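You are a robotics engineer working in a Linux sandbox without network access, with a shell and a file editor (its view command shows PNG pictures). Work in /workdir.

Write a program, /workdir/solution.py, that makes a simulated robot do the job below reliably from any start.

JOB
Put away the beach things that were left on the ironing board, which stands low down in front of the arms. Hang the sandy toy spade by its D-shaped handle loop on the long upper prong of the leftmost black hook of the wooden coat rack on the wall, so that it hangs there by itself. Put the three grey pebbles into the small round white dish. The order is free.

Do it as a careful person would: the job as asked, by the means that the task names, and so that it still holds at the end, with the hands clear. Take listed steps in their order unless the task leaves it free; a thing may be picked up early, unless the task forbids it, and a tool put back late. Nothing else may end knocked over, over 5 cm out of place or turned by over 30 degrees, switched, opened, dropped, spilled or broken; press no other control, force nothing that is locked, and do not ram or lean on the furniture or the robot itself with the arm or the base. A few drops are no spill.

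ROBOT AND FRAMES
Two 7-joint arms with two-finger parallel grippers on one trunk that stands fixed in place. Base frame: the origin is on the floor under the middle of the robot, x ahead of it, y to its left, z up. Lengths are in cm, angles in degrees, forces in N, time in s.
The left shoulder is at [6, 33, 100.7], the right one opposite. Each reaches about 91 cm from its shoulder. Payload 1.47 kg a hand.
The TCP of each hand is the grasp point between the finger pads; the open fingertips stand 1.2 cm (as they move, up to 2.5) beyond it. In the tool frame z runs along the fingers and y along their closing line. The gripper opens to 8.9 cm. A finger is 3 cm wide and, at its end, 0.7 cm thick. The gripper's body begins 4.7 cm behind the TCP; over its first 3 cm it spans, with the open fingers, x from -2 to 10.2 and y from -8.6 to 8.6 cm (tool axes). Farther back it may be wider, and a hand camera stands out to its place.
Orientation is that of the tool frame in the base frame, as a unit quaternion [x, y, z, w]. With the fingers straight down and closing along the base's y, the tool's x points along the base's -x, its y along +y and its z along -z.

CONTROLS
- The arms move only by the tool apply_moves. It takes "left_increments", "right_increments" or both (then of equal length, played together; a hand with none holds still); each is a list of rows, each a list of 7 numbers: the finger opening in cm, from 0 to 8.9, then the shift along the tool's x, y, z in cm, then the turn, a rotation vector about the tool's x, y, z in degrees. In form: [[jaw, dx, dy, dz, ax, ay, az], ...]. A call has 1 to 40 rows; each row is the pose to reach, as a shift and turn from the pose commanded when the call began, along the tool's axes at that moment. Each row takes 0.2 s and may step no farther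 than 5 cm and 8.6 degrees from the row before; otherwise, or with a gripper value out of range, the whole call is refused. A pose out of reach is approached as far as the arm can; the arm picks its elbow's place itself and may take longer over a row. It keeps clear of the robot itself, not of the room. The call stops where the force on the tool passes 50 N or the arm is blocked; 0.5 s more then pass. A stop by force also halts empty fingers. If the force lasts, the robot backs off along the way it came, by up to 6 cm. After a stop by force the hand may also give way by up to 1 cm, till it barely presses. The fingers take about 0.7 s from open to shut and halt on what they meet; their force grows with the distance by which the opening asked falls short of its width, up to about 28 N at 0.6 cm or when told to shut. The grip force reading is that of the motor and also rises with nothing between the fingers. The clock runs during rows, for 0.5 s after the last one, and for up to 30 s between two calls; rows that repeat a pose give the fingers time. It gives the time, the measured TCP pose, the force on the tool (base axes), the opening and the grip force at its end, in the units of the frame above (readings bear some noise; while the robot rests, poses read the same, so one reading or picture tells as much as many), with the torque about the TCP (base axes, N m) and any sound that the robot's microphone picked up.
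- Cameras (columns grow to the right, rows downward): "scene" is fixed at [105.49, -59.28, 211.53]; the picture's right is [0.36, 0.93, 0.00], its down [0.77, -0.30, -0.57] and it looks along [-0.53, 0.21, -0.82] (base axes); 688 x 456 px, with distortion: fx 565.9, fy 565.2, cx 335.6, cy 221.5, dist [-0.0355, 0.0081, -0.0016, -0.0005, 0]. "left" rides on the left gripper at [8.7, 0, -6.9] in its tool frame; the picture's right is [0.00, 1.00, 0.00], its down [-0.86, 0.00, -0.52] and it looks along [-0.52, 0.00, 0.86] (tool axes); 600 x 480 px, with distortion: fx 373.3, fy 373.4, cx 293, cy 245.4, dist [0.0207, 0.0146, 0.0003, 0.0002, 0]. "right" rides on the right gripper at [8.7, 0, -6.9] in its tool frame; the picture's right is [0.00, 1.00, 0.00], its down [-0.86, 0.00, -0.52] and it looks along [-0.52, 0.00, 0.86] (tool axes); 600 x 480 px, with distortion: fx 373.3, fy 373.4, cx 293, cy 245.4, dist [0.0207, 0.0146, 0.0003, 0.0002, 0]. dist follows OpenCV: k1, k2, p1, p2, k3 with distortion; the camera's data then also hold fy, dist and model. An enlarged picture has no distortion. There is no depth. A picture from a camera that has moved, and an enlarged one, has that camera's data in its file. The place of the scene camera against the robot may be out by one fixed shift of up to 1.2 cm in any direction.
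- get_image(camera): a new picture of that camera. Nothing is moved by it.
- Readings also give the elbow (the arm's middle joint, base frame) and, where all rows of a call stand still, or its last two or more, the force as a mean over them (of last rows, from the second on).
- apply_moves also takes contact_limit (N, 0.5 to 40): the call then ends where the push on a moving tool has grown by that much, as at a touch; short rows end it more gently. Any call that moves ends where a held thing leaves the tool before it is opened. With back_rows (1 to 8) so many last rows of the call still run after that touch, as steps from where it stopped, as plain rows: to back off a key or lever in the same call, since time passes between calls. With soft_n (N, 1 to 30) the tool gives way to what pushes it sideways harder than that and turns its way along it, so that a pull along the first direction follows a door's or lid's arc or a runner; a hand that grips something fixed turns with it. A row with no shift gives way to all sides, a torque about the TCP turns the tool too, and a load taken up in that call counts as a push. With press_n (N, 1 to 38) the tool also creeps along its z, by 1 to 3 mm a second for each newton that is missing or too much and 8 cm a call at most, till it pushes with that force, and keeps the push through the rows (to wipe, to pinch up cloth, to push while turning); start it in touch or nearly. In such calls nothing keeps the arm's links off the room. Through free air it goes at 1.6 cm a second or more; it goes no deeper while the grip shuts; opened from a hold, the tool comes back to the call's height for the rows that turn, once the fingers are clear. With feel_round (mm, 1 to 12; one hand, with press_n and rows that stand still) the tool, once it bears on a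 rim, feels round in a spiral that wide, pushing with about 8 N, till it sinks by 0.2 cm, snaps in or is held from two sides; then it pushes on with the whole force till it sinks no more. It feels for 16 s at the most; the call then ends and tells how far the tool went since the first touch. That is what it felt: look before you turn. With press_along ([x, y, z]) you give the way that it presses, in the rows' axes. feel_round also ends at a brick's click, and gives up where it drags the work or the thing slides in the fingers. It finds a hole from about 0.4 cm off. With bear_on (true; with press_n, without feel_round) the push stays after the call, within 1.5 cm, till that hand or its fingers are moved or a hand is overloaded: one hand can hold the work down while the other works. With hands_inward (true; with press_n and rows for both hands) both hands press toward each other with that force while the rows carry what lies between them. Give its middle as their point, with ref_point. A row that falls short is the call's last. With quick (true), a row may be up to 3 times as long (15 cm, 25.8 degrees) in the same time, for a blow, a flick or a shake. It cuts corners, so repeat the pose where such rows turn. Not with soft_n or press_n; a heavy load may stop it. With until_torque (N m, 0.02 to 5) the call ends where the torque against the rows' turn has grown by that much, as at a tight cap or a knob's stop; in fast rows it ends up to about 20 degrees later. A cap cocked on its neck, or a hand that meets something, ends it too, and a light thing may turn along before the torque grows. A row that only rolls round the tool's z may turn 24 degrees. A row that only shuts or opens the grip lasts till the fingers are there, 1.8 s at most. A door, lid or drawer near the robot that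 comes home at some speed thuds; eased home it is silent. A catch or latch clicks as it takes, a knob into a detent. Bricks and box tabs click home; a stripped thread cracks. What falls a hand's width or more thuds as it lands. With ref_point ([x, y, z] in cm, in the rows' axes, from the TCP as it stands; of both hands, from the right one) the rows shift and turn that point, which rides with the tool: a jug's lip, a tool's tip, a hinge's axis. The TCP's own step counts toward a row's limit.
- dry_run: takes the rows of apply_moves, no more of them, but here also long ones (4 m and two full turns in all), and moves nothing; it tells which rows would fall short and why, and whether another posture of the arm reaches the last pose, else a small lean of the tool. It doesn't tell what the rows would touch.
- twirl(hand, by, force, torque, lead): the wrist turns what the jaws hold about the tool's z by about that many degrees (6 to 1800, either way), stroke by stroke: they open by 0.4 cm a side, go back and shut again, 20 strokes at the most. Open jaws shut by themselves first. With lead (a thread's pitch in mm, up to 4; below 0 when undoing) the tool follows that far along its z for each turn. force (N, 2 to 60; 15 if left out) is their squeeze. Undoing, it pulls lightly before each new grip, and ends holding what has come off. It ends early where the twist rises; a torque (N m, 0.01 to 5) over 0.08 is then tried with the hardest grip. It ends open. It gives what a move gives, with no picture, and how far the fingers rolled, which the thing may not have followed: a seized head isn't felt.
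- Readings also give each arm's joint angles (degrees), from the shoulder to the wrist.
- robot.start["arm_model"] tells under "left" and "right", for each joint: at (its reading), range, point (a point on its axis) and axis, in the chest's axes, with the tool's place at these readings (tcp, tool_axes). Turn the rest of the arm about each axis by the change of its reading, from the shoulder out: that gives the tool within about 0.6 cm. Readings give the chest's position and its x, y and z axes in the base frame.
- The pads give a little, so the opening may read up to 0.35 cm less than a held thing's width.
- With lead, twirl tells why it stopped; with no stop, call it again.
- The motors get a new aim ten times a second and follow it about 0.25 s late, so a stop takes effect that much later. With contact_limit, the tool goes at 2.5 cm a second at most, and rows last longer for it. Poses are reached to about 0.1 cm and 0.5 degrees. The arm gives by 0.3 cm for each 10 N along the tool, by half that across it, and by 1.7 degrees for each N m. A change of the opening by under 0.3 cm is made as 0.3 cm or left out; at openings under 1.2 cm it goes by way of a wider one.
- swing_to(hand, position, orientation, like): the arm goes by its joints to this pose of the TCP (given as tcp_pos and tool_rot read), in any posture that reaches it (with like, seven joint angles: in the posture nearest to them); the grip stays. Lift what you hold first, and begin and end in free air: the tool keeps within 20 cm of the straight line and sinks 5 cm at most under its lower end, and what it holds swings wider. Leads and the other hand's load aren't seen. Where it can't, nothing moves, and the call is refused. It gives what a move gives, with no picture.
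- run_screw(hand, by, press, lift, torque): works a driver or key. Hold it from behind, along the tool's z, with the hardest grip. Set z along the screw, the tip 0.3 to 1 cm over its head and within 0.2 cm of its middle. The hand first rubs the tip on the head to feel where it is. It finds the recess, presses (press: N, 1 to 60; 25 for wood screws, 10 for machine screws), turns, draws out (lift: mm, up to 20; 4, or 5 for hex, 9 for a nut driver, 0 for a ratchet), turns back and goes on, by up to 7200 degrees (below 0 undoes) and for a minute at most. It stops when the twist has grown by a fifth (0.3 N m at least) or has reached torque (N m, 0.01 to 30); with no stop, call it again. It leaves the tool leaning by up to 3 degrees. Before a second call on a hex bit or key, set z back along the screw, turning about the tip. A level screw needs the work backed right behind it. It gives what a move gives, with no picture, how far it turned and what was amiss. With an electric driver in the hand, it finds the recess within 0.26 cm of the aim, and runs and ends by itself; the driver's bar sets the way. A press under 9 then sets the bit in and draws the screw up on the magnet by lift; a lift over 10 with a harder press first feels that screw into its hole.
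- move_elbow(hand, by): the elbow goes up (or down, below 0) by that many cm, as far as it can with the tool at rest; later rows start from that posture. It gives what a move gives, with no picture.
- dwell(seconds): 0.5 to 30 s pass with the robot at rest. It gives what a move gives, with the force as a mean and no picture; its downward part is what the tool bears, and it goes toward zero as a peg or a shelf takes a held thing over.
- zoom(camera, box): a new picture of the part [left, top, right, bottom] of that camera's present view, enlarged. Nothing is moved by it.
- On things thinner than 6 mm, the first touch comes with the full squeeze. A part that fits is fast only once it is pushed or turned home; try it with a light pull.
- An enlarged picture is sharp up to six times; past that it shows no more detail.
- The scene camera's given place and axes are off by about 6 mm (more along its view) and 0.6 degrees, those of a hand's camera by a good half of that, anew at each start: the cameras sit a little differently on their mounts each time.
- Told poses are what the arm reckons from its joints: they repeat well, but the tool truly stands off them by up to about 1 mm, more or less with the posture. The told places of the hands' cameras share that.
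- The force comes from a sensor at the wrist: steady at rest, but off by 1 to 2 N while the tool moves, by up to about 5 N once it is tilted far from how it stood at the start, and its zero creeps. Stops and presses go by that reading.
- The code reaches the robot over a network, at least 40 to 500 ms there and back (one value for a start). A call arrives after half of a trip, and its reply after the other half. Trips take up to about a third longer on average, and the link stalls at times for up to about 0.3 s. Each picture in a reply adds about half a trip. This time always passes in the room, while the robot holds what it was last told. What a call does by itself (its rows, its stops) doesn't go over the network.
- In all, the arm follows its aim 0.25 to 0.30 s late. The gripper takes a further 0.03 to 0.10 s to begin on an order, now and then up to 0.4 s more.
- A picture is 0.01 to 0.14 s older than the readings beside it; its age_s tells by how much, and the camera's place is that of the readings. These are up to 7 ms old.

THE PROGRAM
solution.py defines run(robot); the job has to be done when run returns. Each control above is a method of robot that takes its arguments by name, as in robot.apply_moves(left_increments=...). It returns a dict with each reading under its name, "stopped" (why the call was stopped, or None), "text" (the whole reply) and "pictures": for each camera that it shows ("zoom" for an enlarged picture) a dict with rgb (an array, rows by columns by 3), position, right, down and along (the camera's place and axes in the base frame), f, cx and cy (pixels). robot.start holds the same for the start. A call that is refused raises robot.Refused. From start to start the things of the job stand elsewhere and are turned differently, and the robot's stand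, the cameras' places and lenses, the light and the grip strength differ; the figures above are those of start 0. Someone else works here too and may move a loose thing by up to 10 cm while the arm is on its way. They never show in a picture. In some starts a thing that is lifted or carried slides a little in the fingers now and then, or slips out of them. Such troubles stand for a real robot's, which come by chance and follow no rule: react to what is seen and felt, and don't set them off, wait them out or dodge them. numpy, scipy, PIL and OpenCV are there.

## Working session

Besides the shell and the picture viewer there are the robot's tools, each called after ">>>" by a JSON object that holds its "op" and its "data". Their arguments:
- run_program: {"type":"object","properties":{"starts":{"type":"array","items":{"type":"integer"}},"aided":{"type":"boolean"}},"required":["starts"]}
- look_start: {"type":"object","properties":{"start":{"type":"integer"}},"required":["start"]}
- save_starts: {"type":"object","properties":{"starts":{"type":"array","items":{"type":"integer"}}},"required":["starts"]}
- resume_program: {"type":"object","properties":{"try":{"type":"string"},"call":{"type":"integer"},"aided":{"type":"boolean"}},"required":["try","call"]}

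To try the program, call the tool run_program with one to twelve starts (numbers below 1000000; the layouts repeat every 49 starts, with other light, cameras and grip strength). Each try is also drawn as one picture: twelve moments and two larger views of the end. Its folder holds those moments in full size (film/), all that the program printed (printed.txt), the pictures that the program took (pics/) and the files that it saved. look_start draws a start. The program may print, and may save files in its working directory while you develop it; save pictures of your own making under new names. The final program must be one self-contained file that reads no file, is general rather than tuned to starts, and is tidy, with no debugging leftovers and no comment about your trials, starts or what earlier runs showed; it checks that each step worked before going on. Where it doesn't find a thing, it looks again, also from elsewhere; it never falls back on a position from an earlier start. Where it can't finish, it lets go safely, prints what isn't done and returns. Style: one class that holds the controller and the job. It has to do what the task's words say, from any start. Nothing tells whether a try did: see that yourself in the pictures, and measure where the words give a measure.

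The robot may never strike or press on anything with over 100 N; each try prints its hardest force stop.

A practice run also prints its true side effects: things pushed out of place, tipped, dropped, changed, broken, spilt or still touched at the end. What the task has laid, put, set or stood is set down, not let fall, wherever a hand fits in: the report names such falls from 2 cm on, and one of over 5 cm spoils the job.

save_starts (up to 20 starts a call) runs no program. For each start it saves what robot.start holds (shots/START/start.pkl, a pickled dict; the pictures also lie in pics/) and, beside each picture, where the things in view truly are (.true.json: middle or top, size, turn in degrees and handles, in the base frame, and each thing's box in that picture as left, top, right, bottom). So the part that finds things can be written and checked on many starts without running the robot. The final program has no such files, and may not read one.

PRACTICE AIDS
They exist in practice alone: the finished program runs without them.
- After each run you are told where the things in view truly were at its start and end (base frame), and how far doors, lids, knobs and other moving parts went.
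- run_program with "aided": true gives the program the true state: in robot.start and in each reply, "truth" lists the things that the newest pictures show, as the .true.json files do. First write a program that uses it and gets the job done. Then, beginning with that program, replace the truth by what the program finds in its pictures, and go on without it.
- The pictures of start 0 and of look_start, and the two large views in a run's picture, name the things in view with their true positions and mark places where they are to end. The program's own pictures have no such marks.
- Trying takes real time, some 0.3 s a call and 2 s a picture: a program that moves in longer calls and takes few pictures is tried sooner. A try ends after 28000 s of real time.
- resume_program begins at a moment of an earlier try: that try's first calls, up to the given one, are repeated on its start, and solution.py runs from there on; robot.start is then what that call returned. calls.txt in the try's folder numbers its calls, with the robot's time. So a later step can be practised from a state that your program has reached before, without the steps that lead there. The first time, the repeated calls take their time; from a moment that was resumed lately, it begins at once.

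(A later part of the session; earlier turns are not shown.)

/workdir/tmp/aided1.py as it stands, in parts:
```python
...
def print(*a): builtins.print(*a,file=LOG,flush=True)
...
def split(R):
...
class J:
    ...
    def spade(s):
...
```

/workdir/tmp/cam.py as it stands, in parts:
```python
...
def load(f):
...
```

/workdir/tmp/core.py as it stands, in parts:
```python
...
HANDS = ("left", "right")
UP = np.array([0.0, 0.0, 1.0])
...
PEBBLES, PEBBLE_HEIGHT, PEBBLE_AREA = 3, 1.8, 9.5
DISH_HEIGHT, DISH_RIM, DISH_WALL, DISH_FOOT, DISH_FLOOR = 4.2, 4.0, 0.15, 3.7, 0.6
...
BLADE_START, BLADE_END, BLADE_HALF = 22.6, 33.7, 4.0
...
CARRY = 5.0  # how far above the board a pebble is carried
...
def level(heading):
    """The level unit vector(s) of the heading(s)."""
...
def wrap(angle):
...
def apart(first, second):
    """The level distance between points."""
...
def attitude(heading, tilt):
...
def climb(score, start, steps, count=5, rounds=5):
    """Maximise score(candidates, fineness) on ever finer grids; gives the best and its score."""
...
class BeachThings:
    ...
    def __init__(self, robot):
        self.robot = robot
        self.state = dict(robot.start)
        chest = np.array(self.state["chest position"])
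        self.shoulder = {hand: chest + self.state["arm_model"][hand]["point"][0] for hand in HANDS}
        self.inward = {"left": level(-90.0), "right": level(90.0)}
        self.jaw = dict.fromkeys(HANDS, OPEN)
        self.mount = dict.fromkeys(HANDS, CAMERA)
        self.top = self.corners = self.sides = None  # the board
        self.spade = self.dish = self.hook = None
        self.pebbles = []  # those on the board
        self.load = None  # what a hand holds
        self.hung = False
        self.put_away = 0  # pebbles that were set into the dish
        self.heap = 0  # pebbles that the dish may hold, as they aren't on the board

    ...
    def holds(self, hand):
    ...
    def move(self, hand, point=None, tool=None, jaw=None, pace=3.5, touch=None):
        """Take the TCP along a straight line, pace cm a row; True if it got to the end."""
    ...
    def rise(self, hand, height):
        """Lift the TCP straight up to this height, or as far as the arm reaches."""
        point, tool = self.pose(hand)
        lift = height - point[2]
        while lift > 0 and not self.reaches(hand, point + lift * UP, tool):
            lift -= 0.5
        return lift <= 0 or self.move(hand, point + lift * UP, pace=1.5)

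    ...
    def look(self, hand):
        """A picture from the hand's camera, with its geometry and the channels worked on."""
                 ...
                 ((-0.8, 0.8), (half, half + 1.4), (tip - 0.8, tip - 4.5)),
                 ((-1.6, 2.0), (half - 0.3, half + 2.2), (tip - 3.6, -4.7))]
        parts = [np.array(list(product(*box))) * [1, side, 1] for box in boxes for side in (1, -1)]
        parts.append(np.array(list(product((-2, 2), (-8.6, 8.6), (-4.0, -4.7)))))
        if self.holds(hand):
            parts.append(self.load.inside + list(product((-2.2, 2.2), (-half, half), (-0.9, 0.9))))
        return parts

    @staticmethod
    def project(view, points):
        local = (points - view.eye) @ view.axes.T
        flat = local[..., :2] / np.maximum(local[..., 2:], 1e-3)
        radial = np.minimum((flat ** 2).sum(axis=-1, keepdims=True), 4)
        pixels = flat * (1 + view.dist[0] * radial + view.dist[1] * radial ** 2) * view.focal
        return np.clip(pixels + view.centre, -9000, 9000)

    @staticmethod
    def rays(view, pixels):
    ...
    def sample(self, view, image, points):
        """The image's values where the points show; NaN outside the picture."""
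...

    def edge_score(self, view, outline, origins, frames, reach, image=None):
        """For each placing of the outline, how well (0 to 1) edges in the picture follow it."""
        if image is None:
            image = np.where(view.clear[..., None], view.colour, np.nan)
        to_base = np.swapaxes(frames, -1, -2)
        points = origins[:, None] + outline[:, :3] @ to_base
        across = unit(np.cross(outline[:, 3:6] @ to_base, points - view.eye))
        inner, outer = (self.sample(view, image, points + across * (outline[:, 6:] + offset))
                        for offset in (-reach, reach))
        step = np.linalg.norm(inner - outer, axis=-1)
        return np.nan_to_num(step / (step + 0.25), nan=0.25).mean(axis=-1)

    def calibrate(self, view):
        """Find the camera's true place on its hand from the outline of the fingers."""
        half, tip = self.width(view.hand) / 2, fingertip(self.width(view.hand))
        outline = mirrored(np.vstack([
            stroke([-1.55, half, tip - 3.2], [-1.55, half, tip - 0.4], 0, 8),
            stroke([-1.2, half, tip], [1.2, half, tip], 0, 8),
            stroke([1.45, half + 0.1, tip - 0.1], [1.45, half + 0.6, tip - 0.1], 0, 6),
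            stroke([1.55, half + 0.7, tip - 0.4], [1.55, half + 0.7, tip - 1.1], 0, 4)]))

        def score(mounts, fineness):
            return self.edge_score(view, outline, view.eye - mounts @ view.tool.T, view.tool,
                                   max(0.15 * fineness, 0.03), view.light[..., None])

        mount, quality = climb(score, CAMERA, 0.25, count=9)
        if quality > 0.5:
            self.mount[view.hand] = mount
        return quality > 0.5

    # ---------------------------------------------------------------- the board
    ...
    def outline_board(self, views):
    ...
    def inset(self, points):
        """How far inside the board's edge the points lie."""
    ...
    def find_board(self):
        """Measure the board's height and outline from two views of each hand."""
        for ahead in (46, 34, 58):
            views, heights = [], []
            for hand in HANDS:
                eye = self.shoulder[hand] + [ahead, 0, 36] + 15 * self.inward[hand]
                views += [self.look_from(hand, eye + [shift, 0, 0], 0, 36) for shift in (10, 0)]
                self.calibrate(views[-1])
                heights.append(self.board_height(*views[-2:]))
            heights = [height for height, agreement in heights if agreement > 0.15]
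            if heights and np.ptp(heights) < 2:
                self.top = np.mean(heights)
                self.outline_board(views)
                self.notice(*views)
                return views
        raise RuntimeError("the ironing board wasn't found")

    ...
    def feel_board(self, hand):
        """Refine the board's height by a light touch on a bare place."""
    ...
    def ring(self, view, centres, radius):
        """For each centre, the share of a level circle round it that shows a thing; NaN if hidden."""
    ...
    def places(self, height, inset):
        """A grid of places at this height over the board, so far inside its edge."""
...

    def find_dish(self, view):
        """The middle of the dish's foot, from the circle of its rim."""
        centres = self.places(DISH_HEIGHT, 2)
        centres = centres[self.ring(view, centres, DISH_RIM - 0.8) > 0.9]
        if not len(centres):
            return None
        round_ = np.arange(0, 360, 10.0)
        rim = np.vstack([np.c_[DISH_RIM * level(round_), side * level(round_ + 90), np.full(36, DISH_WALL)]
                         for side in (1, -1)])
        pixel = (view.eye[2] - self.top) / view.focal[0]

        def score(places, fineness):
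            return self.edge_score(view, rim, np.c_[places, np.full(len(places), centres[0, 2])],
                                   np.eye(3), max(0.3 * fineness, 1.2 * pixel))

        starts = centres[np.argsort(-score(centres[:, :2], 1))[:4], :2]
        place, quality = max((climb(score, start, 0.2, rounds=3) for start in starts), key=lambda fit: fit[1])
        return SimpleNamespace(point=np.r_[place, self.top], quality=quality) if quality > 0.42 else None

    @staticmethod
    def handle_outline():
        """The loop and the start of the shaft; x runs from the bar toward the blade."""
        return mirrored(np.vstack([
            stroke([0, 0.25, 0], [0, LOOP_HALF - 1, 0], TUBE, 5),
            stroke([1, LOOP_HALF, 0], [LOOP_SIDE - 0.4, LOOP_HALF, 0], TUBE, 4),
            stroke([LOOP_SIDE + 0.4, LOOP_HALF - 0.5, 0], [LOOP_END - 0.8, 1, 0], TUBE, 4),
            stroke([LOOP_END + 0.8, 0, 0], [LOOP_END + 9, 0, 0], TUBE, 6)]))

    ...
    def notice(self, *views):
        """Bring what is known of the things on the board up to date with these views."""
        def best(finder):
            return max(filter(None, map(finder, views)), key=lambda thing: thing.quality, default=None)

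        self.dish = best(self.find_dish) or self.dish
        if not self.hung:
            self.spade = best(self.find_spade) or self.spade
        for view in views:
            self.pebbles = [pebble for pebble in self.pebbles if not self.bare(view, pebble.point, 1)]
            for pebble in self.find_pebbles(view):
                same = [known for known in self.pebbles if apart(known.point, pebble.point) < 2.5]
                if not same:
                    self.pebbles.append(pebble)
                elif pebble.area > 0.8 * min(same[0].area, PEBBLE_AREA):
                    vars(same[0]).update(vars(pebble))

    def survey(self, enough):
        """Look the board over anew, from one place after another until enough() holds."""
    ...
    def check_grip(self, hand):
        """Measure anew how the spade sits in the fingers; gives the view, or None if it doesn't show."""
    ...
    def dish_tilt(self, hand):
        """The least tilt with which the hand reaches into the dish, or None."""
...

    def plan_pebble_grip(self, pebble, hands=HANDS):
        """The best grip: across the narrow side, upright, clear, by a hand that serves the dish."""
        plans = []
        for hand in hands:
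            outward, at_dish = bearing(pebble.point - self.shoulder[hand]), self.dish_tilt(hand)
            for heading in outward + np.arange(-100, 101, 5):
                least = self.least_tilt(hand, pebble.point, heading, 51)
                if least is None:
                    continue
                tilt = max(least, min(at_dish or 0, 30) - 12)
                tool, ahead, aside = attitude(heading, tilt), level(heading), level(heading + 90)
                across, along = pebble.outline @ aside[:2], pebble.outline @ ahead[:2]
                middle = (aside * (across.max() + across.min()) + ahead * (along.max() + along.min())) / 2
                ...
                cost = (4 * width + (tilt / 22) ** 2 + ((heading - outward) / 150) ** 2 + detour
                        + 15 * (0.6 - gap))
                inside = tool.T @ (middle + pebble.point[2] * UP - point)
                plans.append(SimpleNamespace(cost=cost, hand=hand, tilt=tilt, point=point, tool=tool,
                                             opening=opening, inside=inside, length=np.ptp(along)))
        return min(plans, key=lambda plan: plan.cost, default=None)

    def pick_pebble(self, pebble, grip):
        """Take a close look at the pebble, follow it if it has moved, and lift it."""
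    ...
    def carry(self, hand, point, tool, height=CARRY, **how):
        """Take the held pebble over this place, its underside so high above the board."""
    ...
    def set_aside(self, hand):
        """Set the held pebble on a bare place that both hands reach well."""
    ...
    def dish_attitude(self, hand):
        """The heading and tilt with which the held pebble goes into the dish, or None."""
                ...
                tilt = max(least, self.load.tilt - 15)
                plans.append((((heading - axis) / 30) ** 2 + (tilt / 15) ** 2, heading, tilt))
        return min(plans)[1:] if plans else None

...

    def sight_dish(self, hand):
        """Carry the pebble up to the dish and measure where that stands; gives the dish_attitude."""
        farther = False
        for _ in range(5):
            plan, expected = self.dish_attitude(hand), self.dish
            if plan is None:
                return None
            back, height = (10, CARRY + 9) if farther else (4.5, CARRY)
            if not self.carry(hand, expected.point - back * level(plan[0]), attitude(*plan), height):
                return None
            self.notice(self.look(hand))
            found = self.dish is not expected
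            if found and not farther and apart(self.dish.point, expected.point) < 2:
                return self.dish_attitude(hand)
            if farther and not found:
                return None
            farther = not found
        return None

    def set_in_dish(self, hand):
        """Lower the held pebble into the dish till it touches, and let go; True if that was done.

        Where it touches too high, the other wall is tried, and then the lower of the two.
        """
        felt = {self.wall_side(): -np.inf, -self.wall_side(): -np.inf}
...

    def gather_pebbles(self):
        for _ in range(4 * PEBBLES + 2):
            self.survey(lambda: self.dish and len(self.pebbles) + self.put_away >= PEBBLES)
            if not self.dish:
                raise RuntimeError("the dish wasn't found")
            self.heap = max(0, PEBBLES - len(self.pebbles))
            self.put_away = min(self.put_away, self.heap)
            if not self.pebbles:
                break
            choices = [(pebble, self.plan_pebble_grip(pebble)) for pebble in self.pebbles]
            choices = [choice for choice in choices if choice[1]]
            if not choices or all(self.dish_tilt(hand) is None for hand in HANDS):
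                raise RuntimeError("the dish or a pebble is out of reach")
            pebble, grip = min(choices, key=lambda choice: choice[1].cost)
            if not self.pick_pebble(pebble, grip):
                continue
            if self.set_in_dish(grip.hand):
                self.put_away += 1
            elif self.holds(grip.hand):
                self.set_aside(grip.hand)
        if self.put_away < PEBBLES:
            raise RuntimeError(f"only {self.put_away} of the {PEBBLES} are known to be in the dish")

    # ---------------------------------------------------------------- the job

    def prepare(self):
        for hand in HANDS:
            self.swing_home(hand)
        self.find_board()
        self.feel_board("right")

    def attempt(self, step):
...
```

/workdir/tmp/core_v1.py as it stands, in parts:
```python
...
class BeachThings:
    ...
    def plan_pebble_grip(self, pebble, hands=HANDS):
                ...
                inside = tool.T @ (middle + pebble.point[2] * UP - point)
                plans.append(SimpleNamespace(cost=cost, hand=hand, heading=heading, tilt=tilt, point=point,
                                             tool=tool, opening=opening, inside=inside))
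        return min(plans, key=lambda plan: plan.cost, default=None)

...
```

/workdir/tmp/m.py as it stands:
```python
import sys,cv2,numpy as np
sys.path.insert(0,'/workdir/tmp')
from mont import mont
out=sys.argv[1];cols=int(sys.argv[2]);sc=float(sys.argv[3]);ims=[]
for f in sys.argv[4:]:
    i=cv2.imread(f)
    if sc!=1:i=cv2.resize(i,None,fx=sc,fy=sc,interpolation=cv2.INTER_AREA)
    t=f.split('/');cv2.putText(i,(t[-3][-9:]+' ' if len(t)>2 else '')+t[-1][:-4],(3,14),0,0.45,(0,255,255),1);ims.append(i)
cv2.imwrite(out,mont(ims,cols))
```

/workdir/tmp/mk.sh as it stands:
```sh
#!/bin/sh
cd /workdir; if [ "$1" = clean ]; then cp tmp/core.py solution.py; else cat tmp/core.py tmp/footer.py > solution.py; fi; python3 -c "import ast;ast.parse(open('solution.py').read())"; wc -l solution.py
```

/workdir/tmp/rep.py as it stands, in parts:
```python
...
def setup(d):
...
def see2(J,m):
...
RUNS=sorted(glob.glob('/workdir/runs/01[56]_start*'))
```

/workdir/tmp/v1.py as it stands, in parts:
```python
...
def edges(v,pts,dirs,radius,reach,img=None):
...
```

View /workdir/tmp/o.png

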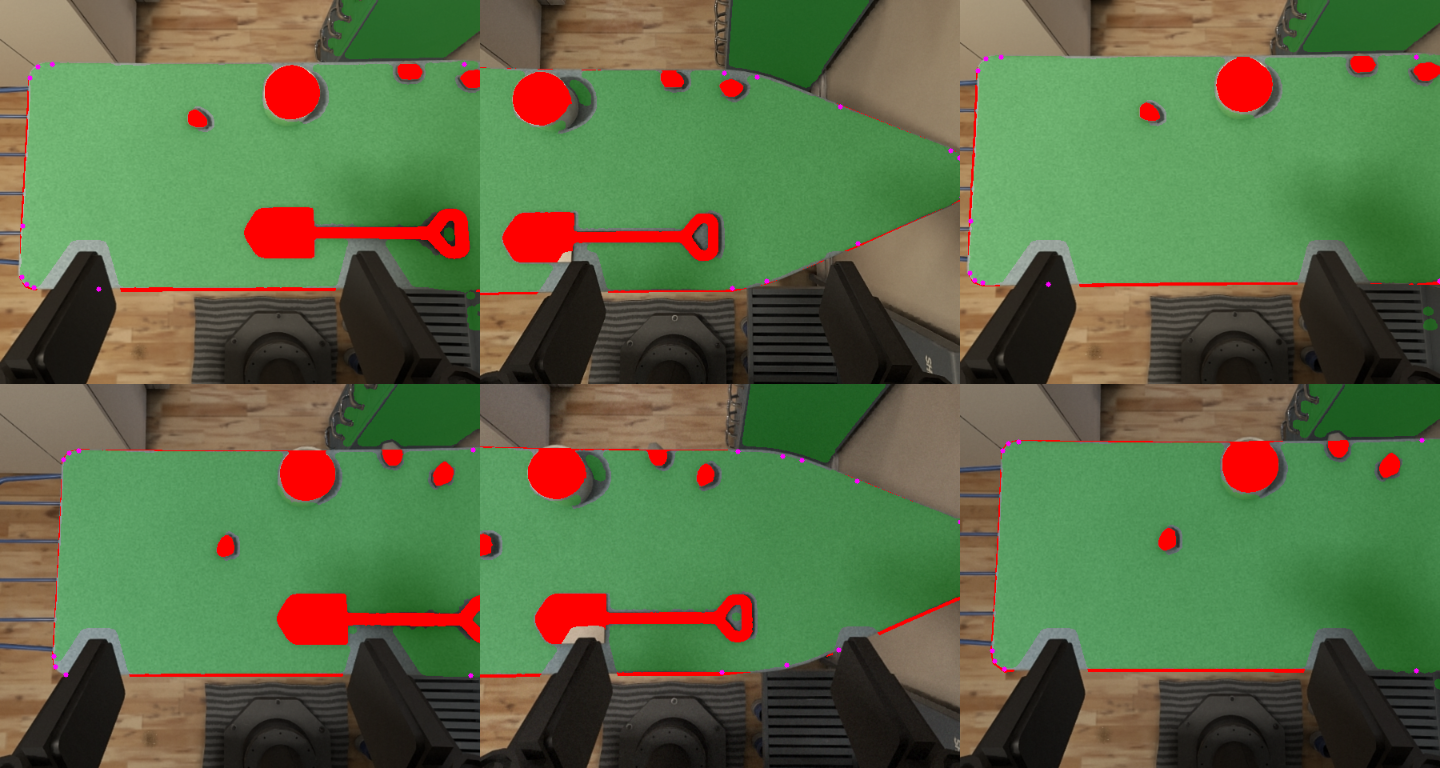

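```bash
cd /workdir/tmp; cat > t7.py <<'E'
from rep import *
from multiprocessing import Pool
round_=np.arange(0,360,10.0)
def circ(r,side,w): return np.c_[r*level(round_),side*level(round_+90),np.full(36,w)]
def job(d):
  J,ms=setup(d);rows=[]
  ds=[m['dish'] for m in ms if 'dish' in m and m['hung']];true=np.median(ds,axis=0);true[2]=J.top
  for m in ms:
    if m['pose'][0][2]>140: continue
    v=see2(J,m);pixel=(v.eye[2]-J.top)/v.focal[0]
    pts=true+DISH_HEIGHT*UP+DISH_RIM*level(round_)
    vis=np.nan_to_num(J.sample(v,v.clear,pts)).mean()
    centres=J.places(DISH_HEIGHT,2);centres=centres[J.ring(v,centres,DISH_RIM-0.8)>0.9]
    res=[]
    for out in (np.vstack([circ(DISH_RIM,s,DISH_WALL) for s in (1,-1)]),circ(DISH_RIM,1,DISH_WALL),circ(DISH_RIM,-1,DISH_WALL)):
      def score(places,f): return J.edge_score(v,out,np.c_[places,np.full(len(places),J.top+DISH_HEIGHT)],np.eye(3),max(0.3*f,1.2*pixel))
      r=[]
      for sel in (centres[apart(centres,true)<2],centres[apart(centres,true)>5]):
        if len(sel):
          st=sel[np.argsort(-score(sel[:,:2],1))[:4],:2]
          p,q=max((climb(score,s,0.2,rounds=3) for s in st),key=lambda f:f[1]);r+=[q,np.linalg.norm(p-true[:2])]
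        else: r+=[0,0]
      res+=r[:3]
    rows.append((d[-11:],m['n'],v.eye[2]-J.top,vis,res))
  return rows
with Pool(8) as P: R=sum(P.map(job,RUNS),[])
pickle.dump(R,open('t7.pkl','wb'))
A=np.array([[r[2],r[3]]+r[4] for r in R]);print(len(A))
for name,sel in (('far vis',(A[:,0]>35)&(A[:,1]>.9)),('near vis',(A[:,0]<35)&(A[:,1]>.9)),('near part',(A[:,0]<35)&(A[:,1]>.6)&(A[:,1]<=.9))):
  print(name,sel.sum())
  for k in range(3): print('  q',np.percentile(A[sel,2+3*k],[0,5,50,100]),'err',np.percentile(A[sel,3+3*k],[50,95,100]))
for k in range(3): print('false',np.sort(A[:,4+3*k])[-8:])
for r in R:
  if r[3]>.6 and r[4][0]<.44: print(r[0],r[1],'%.0f %.2f'%r[2:4],np.array(r[4]))
E
nproc; time python3 t7.py
```

```text
2
340
far vis 116
  q [0.53 0.58 0.63 0.7 ] err [0.11 0.41 0.61]
  q [0.49 0.55 0.62 0.76] err [0.32 0.48 0.58]
  q [0.57 0.63 0.67 0.72] err [0.19 0.44 0.55]
near vis 0Traceback (most recent call last):
  File "/workdir/tmp/t7.py", line 31, in <module>
    for k in range(3): print('  q',np.percentile(A[sel,2+3*k],[0,5,50,100]),'err',np.percentile(A[sel,3+3*k],[50,95,100]))
                                   ~~~~~~~~~~~~~^^^^^^^^^^^^^^^^^^^^^^^^^^^
    return _quantile_unchecked(
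        a, q, axis, out, overwrite_input, method, keepdims, weights)
    return _ureduce(a,
                    func=_quantile_ureduce_func,
    ...<5 lines>...
                    overwrite_input=overwrite_input,
                    method=method)
    r = func(a, **kwargs)
    result = _quantile(arr,
                       quantiles=q,
    ...<2 lines>...
                       out=out,
                       weights=wgt)
    slices_having_nans = np.isnan(arr[-1, ...])
                                  ~~~^^^^^^^^^
IndexError: index -1 is out of bounds for axis 0 with size 0

real	1m0.046s
user	1m37.872s
sys	0m10.553s
```

```bash
cd /workdir/tmp; cat > t7b.py <<'E'
import pickle,numpy as np
np.set_printoptions(precision=2,suppress=True,linewidth=160)
R=pickle.load(open('t7.pkl','rb'))
A=np.array([[r[2],r[3]]+r[4] for r in R]);print(len(A))
for name,sel in (('near part',(A[:,0]<35)&(A[:,1]>.6)&(A[:,1]<=.9)),):
  print(name,sel.sum(),np.percentile(A[sel,1],[0,50,100]))
  for k in range(3): print('  q',np.percentile(A[sel,2+3*k],[0,5,50,100]),'err',np.percentile(A[sel,3+3*k],[50,95,100]))
for k in range(3): print('false',np.sort(A[:,4+3*k])[-8:])
for r in R:
  if r[3]>.6 and r[4][0]<.45: print(r[0],r[1],'%.0f %.2f'%r[2:4],np.array(r[4]))
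E
python3 t7b.py; cd ..; python3 tmp/m.py tmp/o.png 3 0.8 runs/016_start39/pics/098_left.png runs/016_start39/pics/143_left.png runs/016_start29/pics/100_left.png
```

```text
340
near part 34 [0.61 0.74 0.83]
  q [0.4  0.43 0.5  0.57] err [0.27 0.55 0.75]
  q [0.41 0.42 0.44 0.54] err [0.46 0.82 1.03]
  q [0.46 0.53 0.58 0.63] err [0.23 0.5  0.6 ]
false [0.48 0.48 0.48 0.48 0.48 0.49 0.49 0.51]
false [0.52 0.52 0.52 0.52 0.52 0.53 0.53 0.57]
false [0.48 0.48 0.48 0.49 0.49 0.49 0.49 0.52]
/015_start8 61 18 0.69 [0.43 0.75 0.   0.43 0.62 0.   0.57 0.47 0.  ]
/015_start8 102 18 0.75 [0.44 0.35 0.   0.44 0.37 0.   0.56 0.15 0.  ]
/015_start8 148 18 0.72 [0.45 0.3  0.   0.47 0.44 0.   0.57 0.12 0.  ]
/015_start8 153 18 0.69 [0.44 0.27 0.   0.47 0.45 0.   0.56 0.17 0.  ]
016_start19 63 18 0.75 [0.44 0.3  0.   0.43 0.36 0.   0.57 0.31 0.  ]
016_start39 76 16 0.78 [0.4  0.33 0.   0.43 0.51 0.   0.56 0.37 0.  ]
016_start39 78 25 0.61 [0.41 0.33 0.28 0.44 0.35 0.29 0.51 0.42 0.28]
```

View /workdir/tmp/o.png

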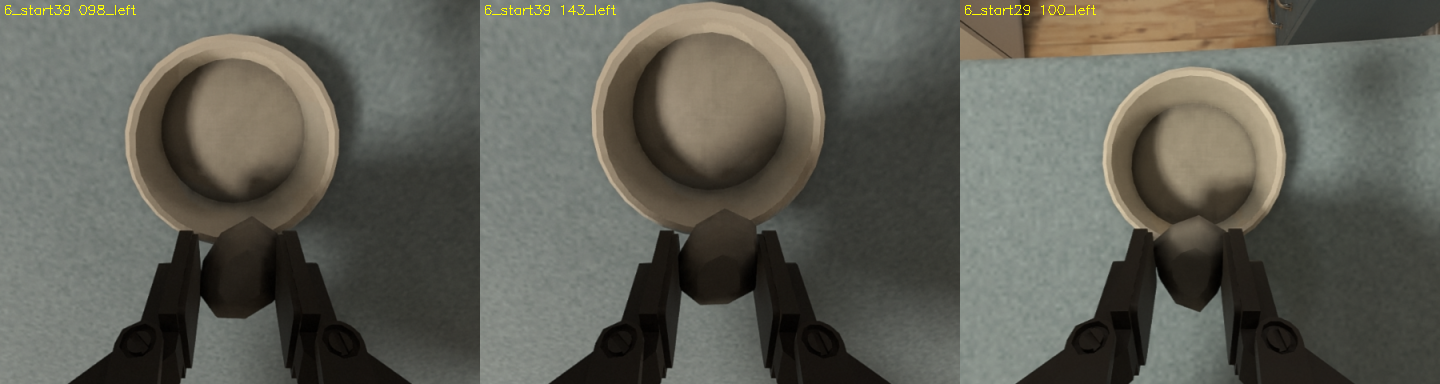

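```bash
cd /workdir/tmp; python3 - <<'E'
s=open('core.py').read()
def rep(a,b,n=1):
    global s
    assert s.count(a)==n,(a,s.count(a))
    s=s.replace(a,b)
rep('''    def edge_score(self, view, outline, origins, frames, reach, image=None):
        """For each placing of the outline, how well (0 to 1) edges in the picture follow it."""
''','''    def edges(self, view, outline, origins, frames, reach, image=None):
        """For each placing of the outline, the picture's contrast (0 to 1) across each point; NaN if hidden."""
''')
rep('''        return np.nan_to_num(step / (step + 0.25), nan=0.25).mean(axis=-1)
''','''        return step / (step + 0.25)

    def edge_score(self, *placings):
        """For each placing of an outline, how well edges in the picture follow it."""
        return np.nan_to_num(self.edges(*placings), nan=0.25).mean(axis=-1)
''')
a=s.index('    def find_dish(self, view):');b=s.index('    @staticmethod\n    def handle_outline')
s=s[:a]+'''    def find_dish(self, view):
        """The middle of the dish's foot, from the circle of its rim."""
        centres = self.places(DISH_HEIGHT, 2)
        centres = centres[self.ring(view, centres, DISH_RIM - 0.8) > 0.9]
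        if not len(centres):
            return None
        round_ = np.arange(0, 360, 7.5)
        rim = np.c_[DISH_RIM * level(round_), -level(round_ + 90), np.full(len(round_), DISH_WALL)]
        pixel = (view.eye[2] - self.top) / view.focal[0]

        def placings(places, fineness):
            middles = np.c_[places, np.full(len(places), self.top + DISH_HEIGHT)]
            return view, rim, middles, np.eye(3), max(0.3 * fineness, 1.5 * pixel)

        def score(places, fineness):
            return self.edge_score(*placings(places, fineness))

        starts = centres[np.argsort(-score(centres[:, :2], 1))[:4], :2]
        place, quality = max((climb(score, start, 0.2, rounds=3) for start in starts), key=lambda fit: fit[1])
        contrast = self.edges(*placings(place[None], 0.4))[0]
        shown = contrast[np.isfinite(contrast)]
        self.dbg=(len(shown)/len(contrast),*(np.percentile(shown,[10,20,30,50]) if len(shown) else [0]*4),quality,place)
        if len(shown) < 0.55 * len(contrast) or np.percentile(shown, 20) < 0.36:
            return None
        return SimpleNamespace(point=np.r_[place, self.top], quality=quality)

'''+s[b:]
open('core.py','w').write(s)
E
cat > t8.py <<'E'
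from rep import *
from multiprocessing import Pool
T={8:(82.6,6.7),12:(83.2,12.2),19:(80.7,19),27:(81.1,10.3),29:(81.6,8.9),39:(74.1,21.8),2:(53.9,-12.7),3:(66.5,10),14:(72.2,-25.1)}
def job(d):
  J,ms=setup(d);rows=[];true=np.array(T[int(d.split('start')[1])]);pl=J.places
  for m in ms:
    if m['pose'][0][2]>140 or m['n']>220: continue
    v=see2(J,m)
    for kind in (0,1):
      J.places=(lambda h,i:(lambda p:p[(apart(p[:,:2],true)>5)])(pl(h,i))) if kind else pl
      J.dbg=None;J.find_dish(v)
      if J.dbg: rows.append((d[-11:],m['n'],kind,v.eye[2]-J.top,m['hung'],np.array(J.dbg[:6]),J.dbg[6]-true))
  return rows
with Pool(2) as P: R=sum(P.map(job,RUNS),[])
pickle.dump(R,open('t8.pkl','wb'))
E
cat > t8b.py <<'E'
import pickle,numpy as np
np.set_printoptions(precision=2,suppress=True,linewidth=160)
R=pickle.load(open('t8.pkl','rb'))
for name,f in (('far',lambda r:r[3]>35),('near',lambda r:r[3]<35)):
  G=[r for r in R if f(r) and r[2]==0 and np.linalg.norm(r[6])<1.5 and r[5][0]>=.55]
  print(name,len(G));print(np.percentile([r[5] for r in G],[0,5,50],axis=0));print('err',np.percentile([r[6] for r in G],[0,10,50,90,100],axis=0).T)
F=[r for r in R if np.linalg.norm(r[6])>=1.5 and r[5][0]>=.55]
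print('false',len(F));print(np.percentile([r[5] for r in F],[50,95,100],axis=0))
for r in sorted(F,key=lambda r:-r[5][2])[:6]: print(r)
E
time python3 t8.py; python3 t8b.py
```

```text
far 136
[[0.56 0.49 0.55 0.6  0.65 0.5 ]
 [0.6  0.52 0.58 0.62 0.66 0.52]
 [1.   0.6  0.64 0.67 0.71 0.7 ]]
err [[-0.91 -0.31  0.02  0.27  0.54]
 [-0.57 -0.43 -0.19  0.05  0.39]]
near 34
[[0.62 0.56 0.61 0.67 0.75 0.53]
 [0.69 0.57 0.61 0.69 0.76 0.55]
 [0.73 0.7  0.74 0.76 0.77 0.58]]
err [[-0.36 -0.32  0.07  0.22  0.29]
 [-0.29 -0.21 -0.09  0.06  0.1 ]]
false 59
[[1.   0.09 0.21 0.38 0.62 0.51]
 [1.   0.26 0.41 0.58 0.71 0.53]
 [1.   0.55 0.65 0.68 0.72 0.55]]
('/016_start3', 8, 1, np.float64(48.60569264030775), False, array([0.58, 0.55, 0.65, 0.68, 0.72, 0.49]), array([-11.04,  -1.  ]))
('/015_start8', 8, 1, np.float64(48.775328038239934), False, array([0.75, 0.11, 0.5 , 0.6 , 0.7 , 0.51]), array([-22.47,  -2.47]))
('/016_start8', 8, 1, np.float64(48.92108576512938), False, array([0.75, 0.13, 0.44, 0.63, 0.71, 0.51]), array([-22.48,  -2.45]))
('016_start12', 13, 0, np.float64(16.812778406293916), False, array([0.6 , 0.26, 0.4 , 0.45, 0.56, 0.39]), array([-29.07, -37.79]))
('016_start12', 13, 1, np.float64(16.812778406293916), False, array([0.6 , 0.26, 0.4 , 0.45, 0.56, 0.39]), array([-29.07, -37.79]))
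('016_start12', 8, 1, np.float64(47.859333829380006), False, array([0.75, 0.11, 0.37, 0.57, 0.71, 0.49]), array([-23.17,  -3.29]))
real	0m38.750s
user	1m1.849s
sys	0m4.394s
```

```bash
cd /workdir/tmp; cat >> t8b.py <<'E'
for r in R:
  if r[3]<35 and r[2]==0 and np.linalg.norm(r[6])<1.5 and r[5][0]>=.55: print(r[0][-7:],r[1],'%.0f'%r[3],r[6],end=' | ')
E
python3 t8b.py | tail -1; grep -h -E "calibrate" ../runs/016_start*/log.txt | awk 'NR%3!=2' | cut -c22-60 | paste - - 
```

```text
start14 62 15 [ 0.14 -0.09] | start14 82 15 [ 0.29 -0.14] | start14 101 15 [ 0.19 -0.09] | _start8 61 18 [0.13 0.08] | _start8 102 18 [-0.22  0.03] | _start8 143 18 [-0.27 -0.02] | _start8 148 18 [-0.32 -0.02] | _start8 153 18 [-0.32  0.08] | start12 63 18 [ 0.03 -0.04] | start12 103 18 [-0.02 -0.04] | start12 143 18 [-0.02 -0.29] | start19 63 18 [ 0.04 -0.09] | start19 93 18 [ 0.29 -0.14] | start19 133 18 [ 0.29 -0.24] | _start2 60 15 [ 0.07 -0.04] | _start2 80 15 [ 0.22 -0.14] | _start2 99 15 [ 0.17 -0.14] | start27 76 18 [-0.16 -0.11] | start27 116 18 [-0.11 -0.21] | start27 156 18 [-0.36 -0.21] | start27 161 18 [-0.36 -0.16] | start27 166 17 [-0.31 -0.06] | start29 78 18 [0.02 0.08] | _start3 60 14 [0.11 0.1 ] | _start3 81 17 [ 0.21 -0.15] | _start3 101 17 [ 0.11 -0.15] | start39 76 16 [0.12 0.02] | start39 78 25 [-0.23 -0.13] | start39 115 15 [ 0.12 -0.08] | start39 157 16 [ 0.22 -0.13] | start39 198 16 [ 0.17 -0.28] | _start8 75 18 [ 0.07 -0.05] | _start8 116 18 [ 0.12 -0.1 ] | _start8 155 18 [-0.13 -0.1 ] | e [ 8.62  0.27 -6.43] 	e [ 7.92  0.16 -6.43] 
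e [ 8.79  0.27 -7.01] 	e [ 8.62  0.08 -6.87] 
e [ 9.14 -0.14 -6.93] 	e [ 8.5   0.   -6.88] 
e [ 8.54  0.03 -6.49] 	e [ 8.76  0.09 -6.85] 
e [ 8.51  0.25 -6.85] 	e [ 9.23  0.11 -7.07] 
e [ 8.5  -0.25 -6.65] 	e [ 8.54  0.22 -6.84] 
e [ 8.53 -0.11 -6.81] 	e [ 8.22  0.38 -6.54] 
e [ 8.67 -0.05 -6.84] 	e [ 8.76 -0.28 -7.03] 
```

```bash
cd /workdir/tmp; python3 - <<'E'
s=open('core.py').read()
def rep(a,b,n=1):
    global s
    assert s.count(a)==n,(a,s.count(a))
    s=s.replace(a,b)
rep('''        self.dbg=(len(shown)/len(contrast),*(np.percentile(shown,[10,20,30,50]) if len(shown) else [0]*4),quality,place)
''','')
rep("np.percentile(shown, 20) < 0.36","np.percentile(shown, 10) < 0.36")
rep('''        centres = self.places(DISH_HEIGHT, 2)
''','''        centres = self.places(DISH_HEIGHT, 2)
        if self.spade:  # the blade's end is round, too
            blade = self.spade.point - (BLADE_END - BLADE_HALF) * level(self.spade.heading)
            centres = centres[apart(centres, blade) > 5.5]
''')
rep('''        self.dish = best(self.find_dish) or self.dish
        if not self.hung:
            self.spade = best(self.find_spade) or self.spade
''','''        if not self.hung:
            self.spade = best(self.find_spade) or self.spade
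        self.dish = best(self.find_dish) or self.dish
''')
rep('''        return lift <= 0 or self.move(hand, point + lift * UP, pace=1.5)''','''        if lift > 0.7:
            self.move(hand, point + lift * UP, pace=1.5)''')
rep('''        if quality > 0.5:
            self.mount[view.hand] = mount
        return quality > 0.5
''','''        if quality > 0.5:
            self.mount[view.hand] = mount
''')
rep('''                self.calibrate(views[-1])
                heights.append''','''                self.calibrate(views[-1])
                for view in views[-2:]:
                    view.eye = view.tcp + view.tool @ self.mount[hand]
                heights.append''')
rep('''        self.find_board()
        self.feel_board("right")
''','''        views = self.find_board()
        self.feel_board("right")
        self.outline_board(views)
''')
rep('''        """Measure the board's height and outline from two views of each hand."""''','''        """Measure the board's height and outline from two views of each hand; gives the views."""''')
rep('''        self.heap = 0 ''','''        self.misses = []  # place and heading of each grip that didn't lift a pebble
        self.heap = 0 ''')
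rep('''                        + 15 * (0.6 - gap))
''','''                        + 15 * (0.6 - gap) + sum(3 + 2 * (abs(wrap(heading - old)) < 15) for old in missed))
''')
rep('''        plans = []
        for hand in hands:
            outward, at_dish''','''        plans, missed = [], self.missed(pebble)
        for hand in hands:
            outward, at_dish''')
rep('''    def plan_pebble_grip(self''','''    def missed(self, pebble):
        """The headings of the grips that have failed at this pebble's place."""
        return [heading for place, heading in self.misses if apart(place, pebble.point) < 2]

    def loose_pebbles(self):
        """The pebbles on the board, without marks that no grip could lift."""
        return [pebble for pebble in self.pebbles if len(self.missed(pebble)) < 4]

    def plan_pebble_grip(self''')
rep('''                plans.append(SimpleNamespace(cost=cost, hand=hand, tilt=tilt, point=point, tool=tool,
                                             opening=opening, inside=inside, length=np.ptp(along)))
''','''                plans.append(SimpleNamespace(cost=cost, hand=hand, heading=heading, tilt=tilt, point=point,
                                             tool=tool, opening=opening, inside=inside, length=np.ptp(along)))
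''')
rep('''                plans.append((((heading - axis) / 30) ** 2 + (tilt / 15) ** 2, heading, tilt))
''','''                over_edge = max(0, 2 - self.inset(self.dish.point - 5 * level(heading)))
                plans.append((((heading - axis) / 30) ** 2 + (tilt / 15) ** 2 + 2 * over_edge, heading, tilt))
''')
a=s.index('    def sight_dish(self, hand):');b=s.index('    def set_in_dish')
s=s[:a]+'''    def sight_dish(self, hand):
        """Carry the pebble up to the dish and measure where that stands; gives the dish_attitude.

        If the dish doesn't show there, it is looked for from higher up.
        """
        found = True
        for _ in range(5):
            plan, expected, close = self.dish_attitude(hand), self.dish, found
            if plan is None:
                return None
            heading, tilt = plan
            short_of_dish = expected.point - (4 + 0.04 * tilt) * level(heading)
            tool, height = (attitude(heading, tilt), CARRY) if close else (attitude(heading, 33), CARRY + 9)
            if not self.carry(hand, short_of_dish, tool, height):
                return None
            self.notice(self.look(hand))
            found = self.dish is not expected
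            if close and found and apart(self.dish.point, expected.point) < 2:
                return self.dish_attitude(hand)
            if not (close or found):
                return None
        return None

'''+s[b:]
a=s.index('    def gather_pebbles(self):');b=s.index('    # ---------------------------------------------------------------- the job')
s=s[:a]+'''    def gather_pebbles(self):
        self.misses = []
        for _ in range(5 * PEBBLES):
            self.survey(lambda: self.dish and len(self.loose_pebbles()) + self.put_away >= PEBBLES)
            if not self.dish:
                raise RuntimeError("the dish wasn't found")
            pebbles = self.loose_pebbles()
            self.heap = max(0, PEBBLES - len(pebbles))
            if not pebbles:
                if self.put_away >= PEBBLES:
                    return
                break
            choices = [(pebble, grip) for pebble in pebbles if (grip := self.plan_pebble_grip(pebble))]
            if not choices or all(self.dish_tilt(hand) is None for hand in HANDS):
                raise RuntimeError("the dish or a pebble is out of reach")
            pebble, grip = min(choices, key=lambda choice: choice[1].cost)
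            if not self.pick_pebble(pebble, grip):
                self.misses.append((pebble.point, grip.heading))
                continue
            self.put_away = min(self.put_away, self.heap)
            if self.set_in_dish(grip.hand):
                self.put_away += 1
            elif self.holds(grip.hand):
                self.set_aside(grip.hand)
        raise RuntimeError(f"only {min(self.put_away, self.heap)} of the {PEBBLES} are known to be in the dish")

'''+s[b:]
open('core.py','w').write(s)
E
cd ..; tmp/mk.sh; awk 'length>115' tmp/core.py | wc -l
```

```text
1117 solution.py
1
```

```bash
cd /workdir; python3 - <<'E'
s=open('tmp/core.py').read()
s=s.replace('''            self.put_away = min(self.put_away, self.heap)
''','')
open('tmp/core.py','w').write(s)
E
awk 'length>112 {print FILENAME": "FNR": "length}' tmp/core.py; tmp/mk.sh
cat > tmp/lg.sh <<'E'
#!/usr/bin/env python3
import sys,re
for d in sys.argv[1:]:
    L=open(d+'/log.txt').read().split('\n');t=[];ev=[]
    gaps=[float(x) for l in L for x in re.findall(r'gap ([\d.]+)$',l)]
    for l in L:
        if m:=re.match(r'  #(\d+)',l): n=m[1]
        if m:=re.match(r'release underside (\S+) rel dish \[ *(\S+) +(\S+)',l): ev.append(m[1] if abs(float(m[2]))+abs(float(m[3]))<4 else 'aside')
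        elif 'left the tool' in l: ev.append('SLIP#'+n)
        elif re.search(r'RAISED|REFUSED|blocked|sound|hear',l): ev.append('#'+n+l[:90])
        elif re.match(r'(grasp|pick_\w+|thread\w+|spade_hangs|prong\w+).*-> False|check_grip.*-> None|put_back',l): ev.append(l.split()[0]+'!#'+n)
        elif re.match(r'move .*False',l) and 'force on the tool changed' not in prev and 'left the tool' not in prev: ev.append('short#'+n)
        elif l.startswith('place_in_dish'): ev.append('p')
        prev=l
    print(d[5:],'gap',min(gaps,default=0),' '.join(ev))
E
tmp/lg.sh runs/016_start{8,12,39}
```

```text
tmp/core.py: 388: 113
tmp/core.py: 581: 113
tmp/core.py: 722: 117
tmp/core.py: 1040: 114
1116 solution.py
016_start8 gap 22.0 SLIP#57 grasp!#59 pick_pebble!#59 p 0.97 aside p 1.98 aside p 2.57
016_start12 gap 17.3 short#26 p 0.79 aside p 2.25 aside p 3.35
016_start39 gap 15.7 SLIP#31 grasp!#33 pick_spade!#33 aside grasp!#100 pick_pebble!#100 p 0.66 aside p 2.08 aside p 2.51
```

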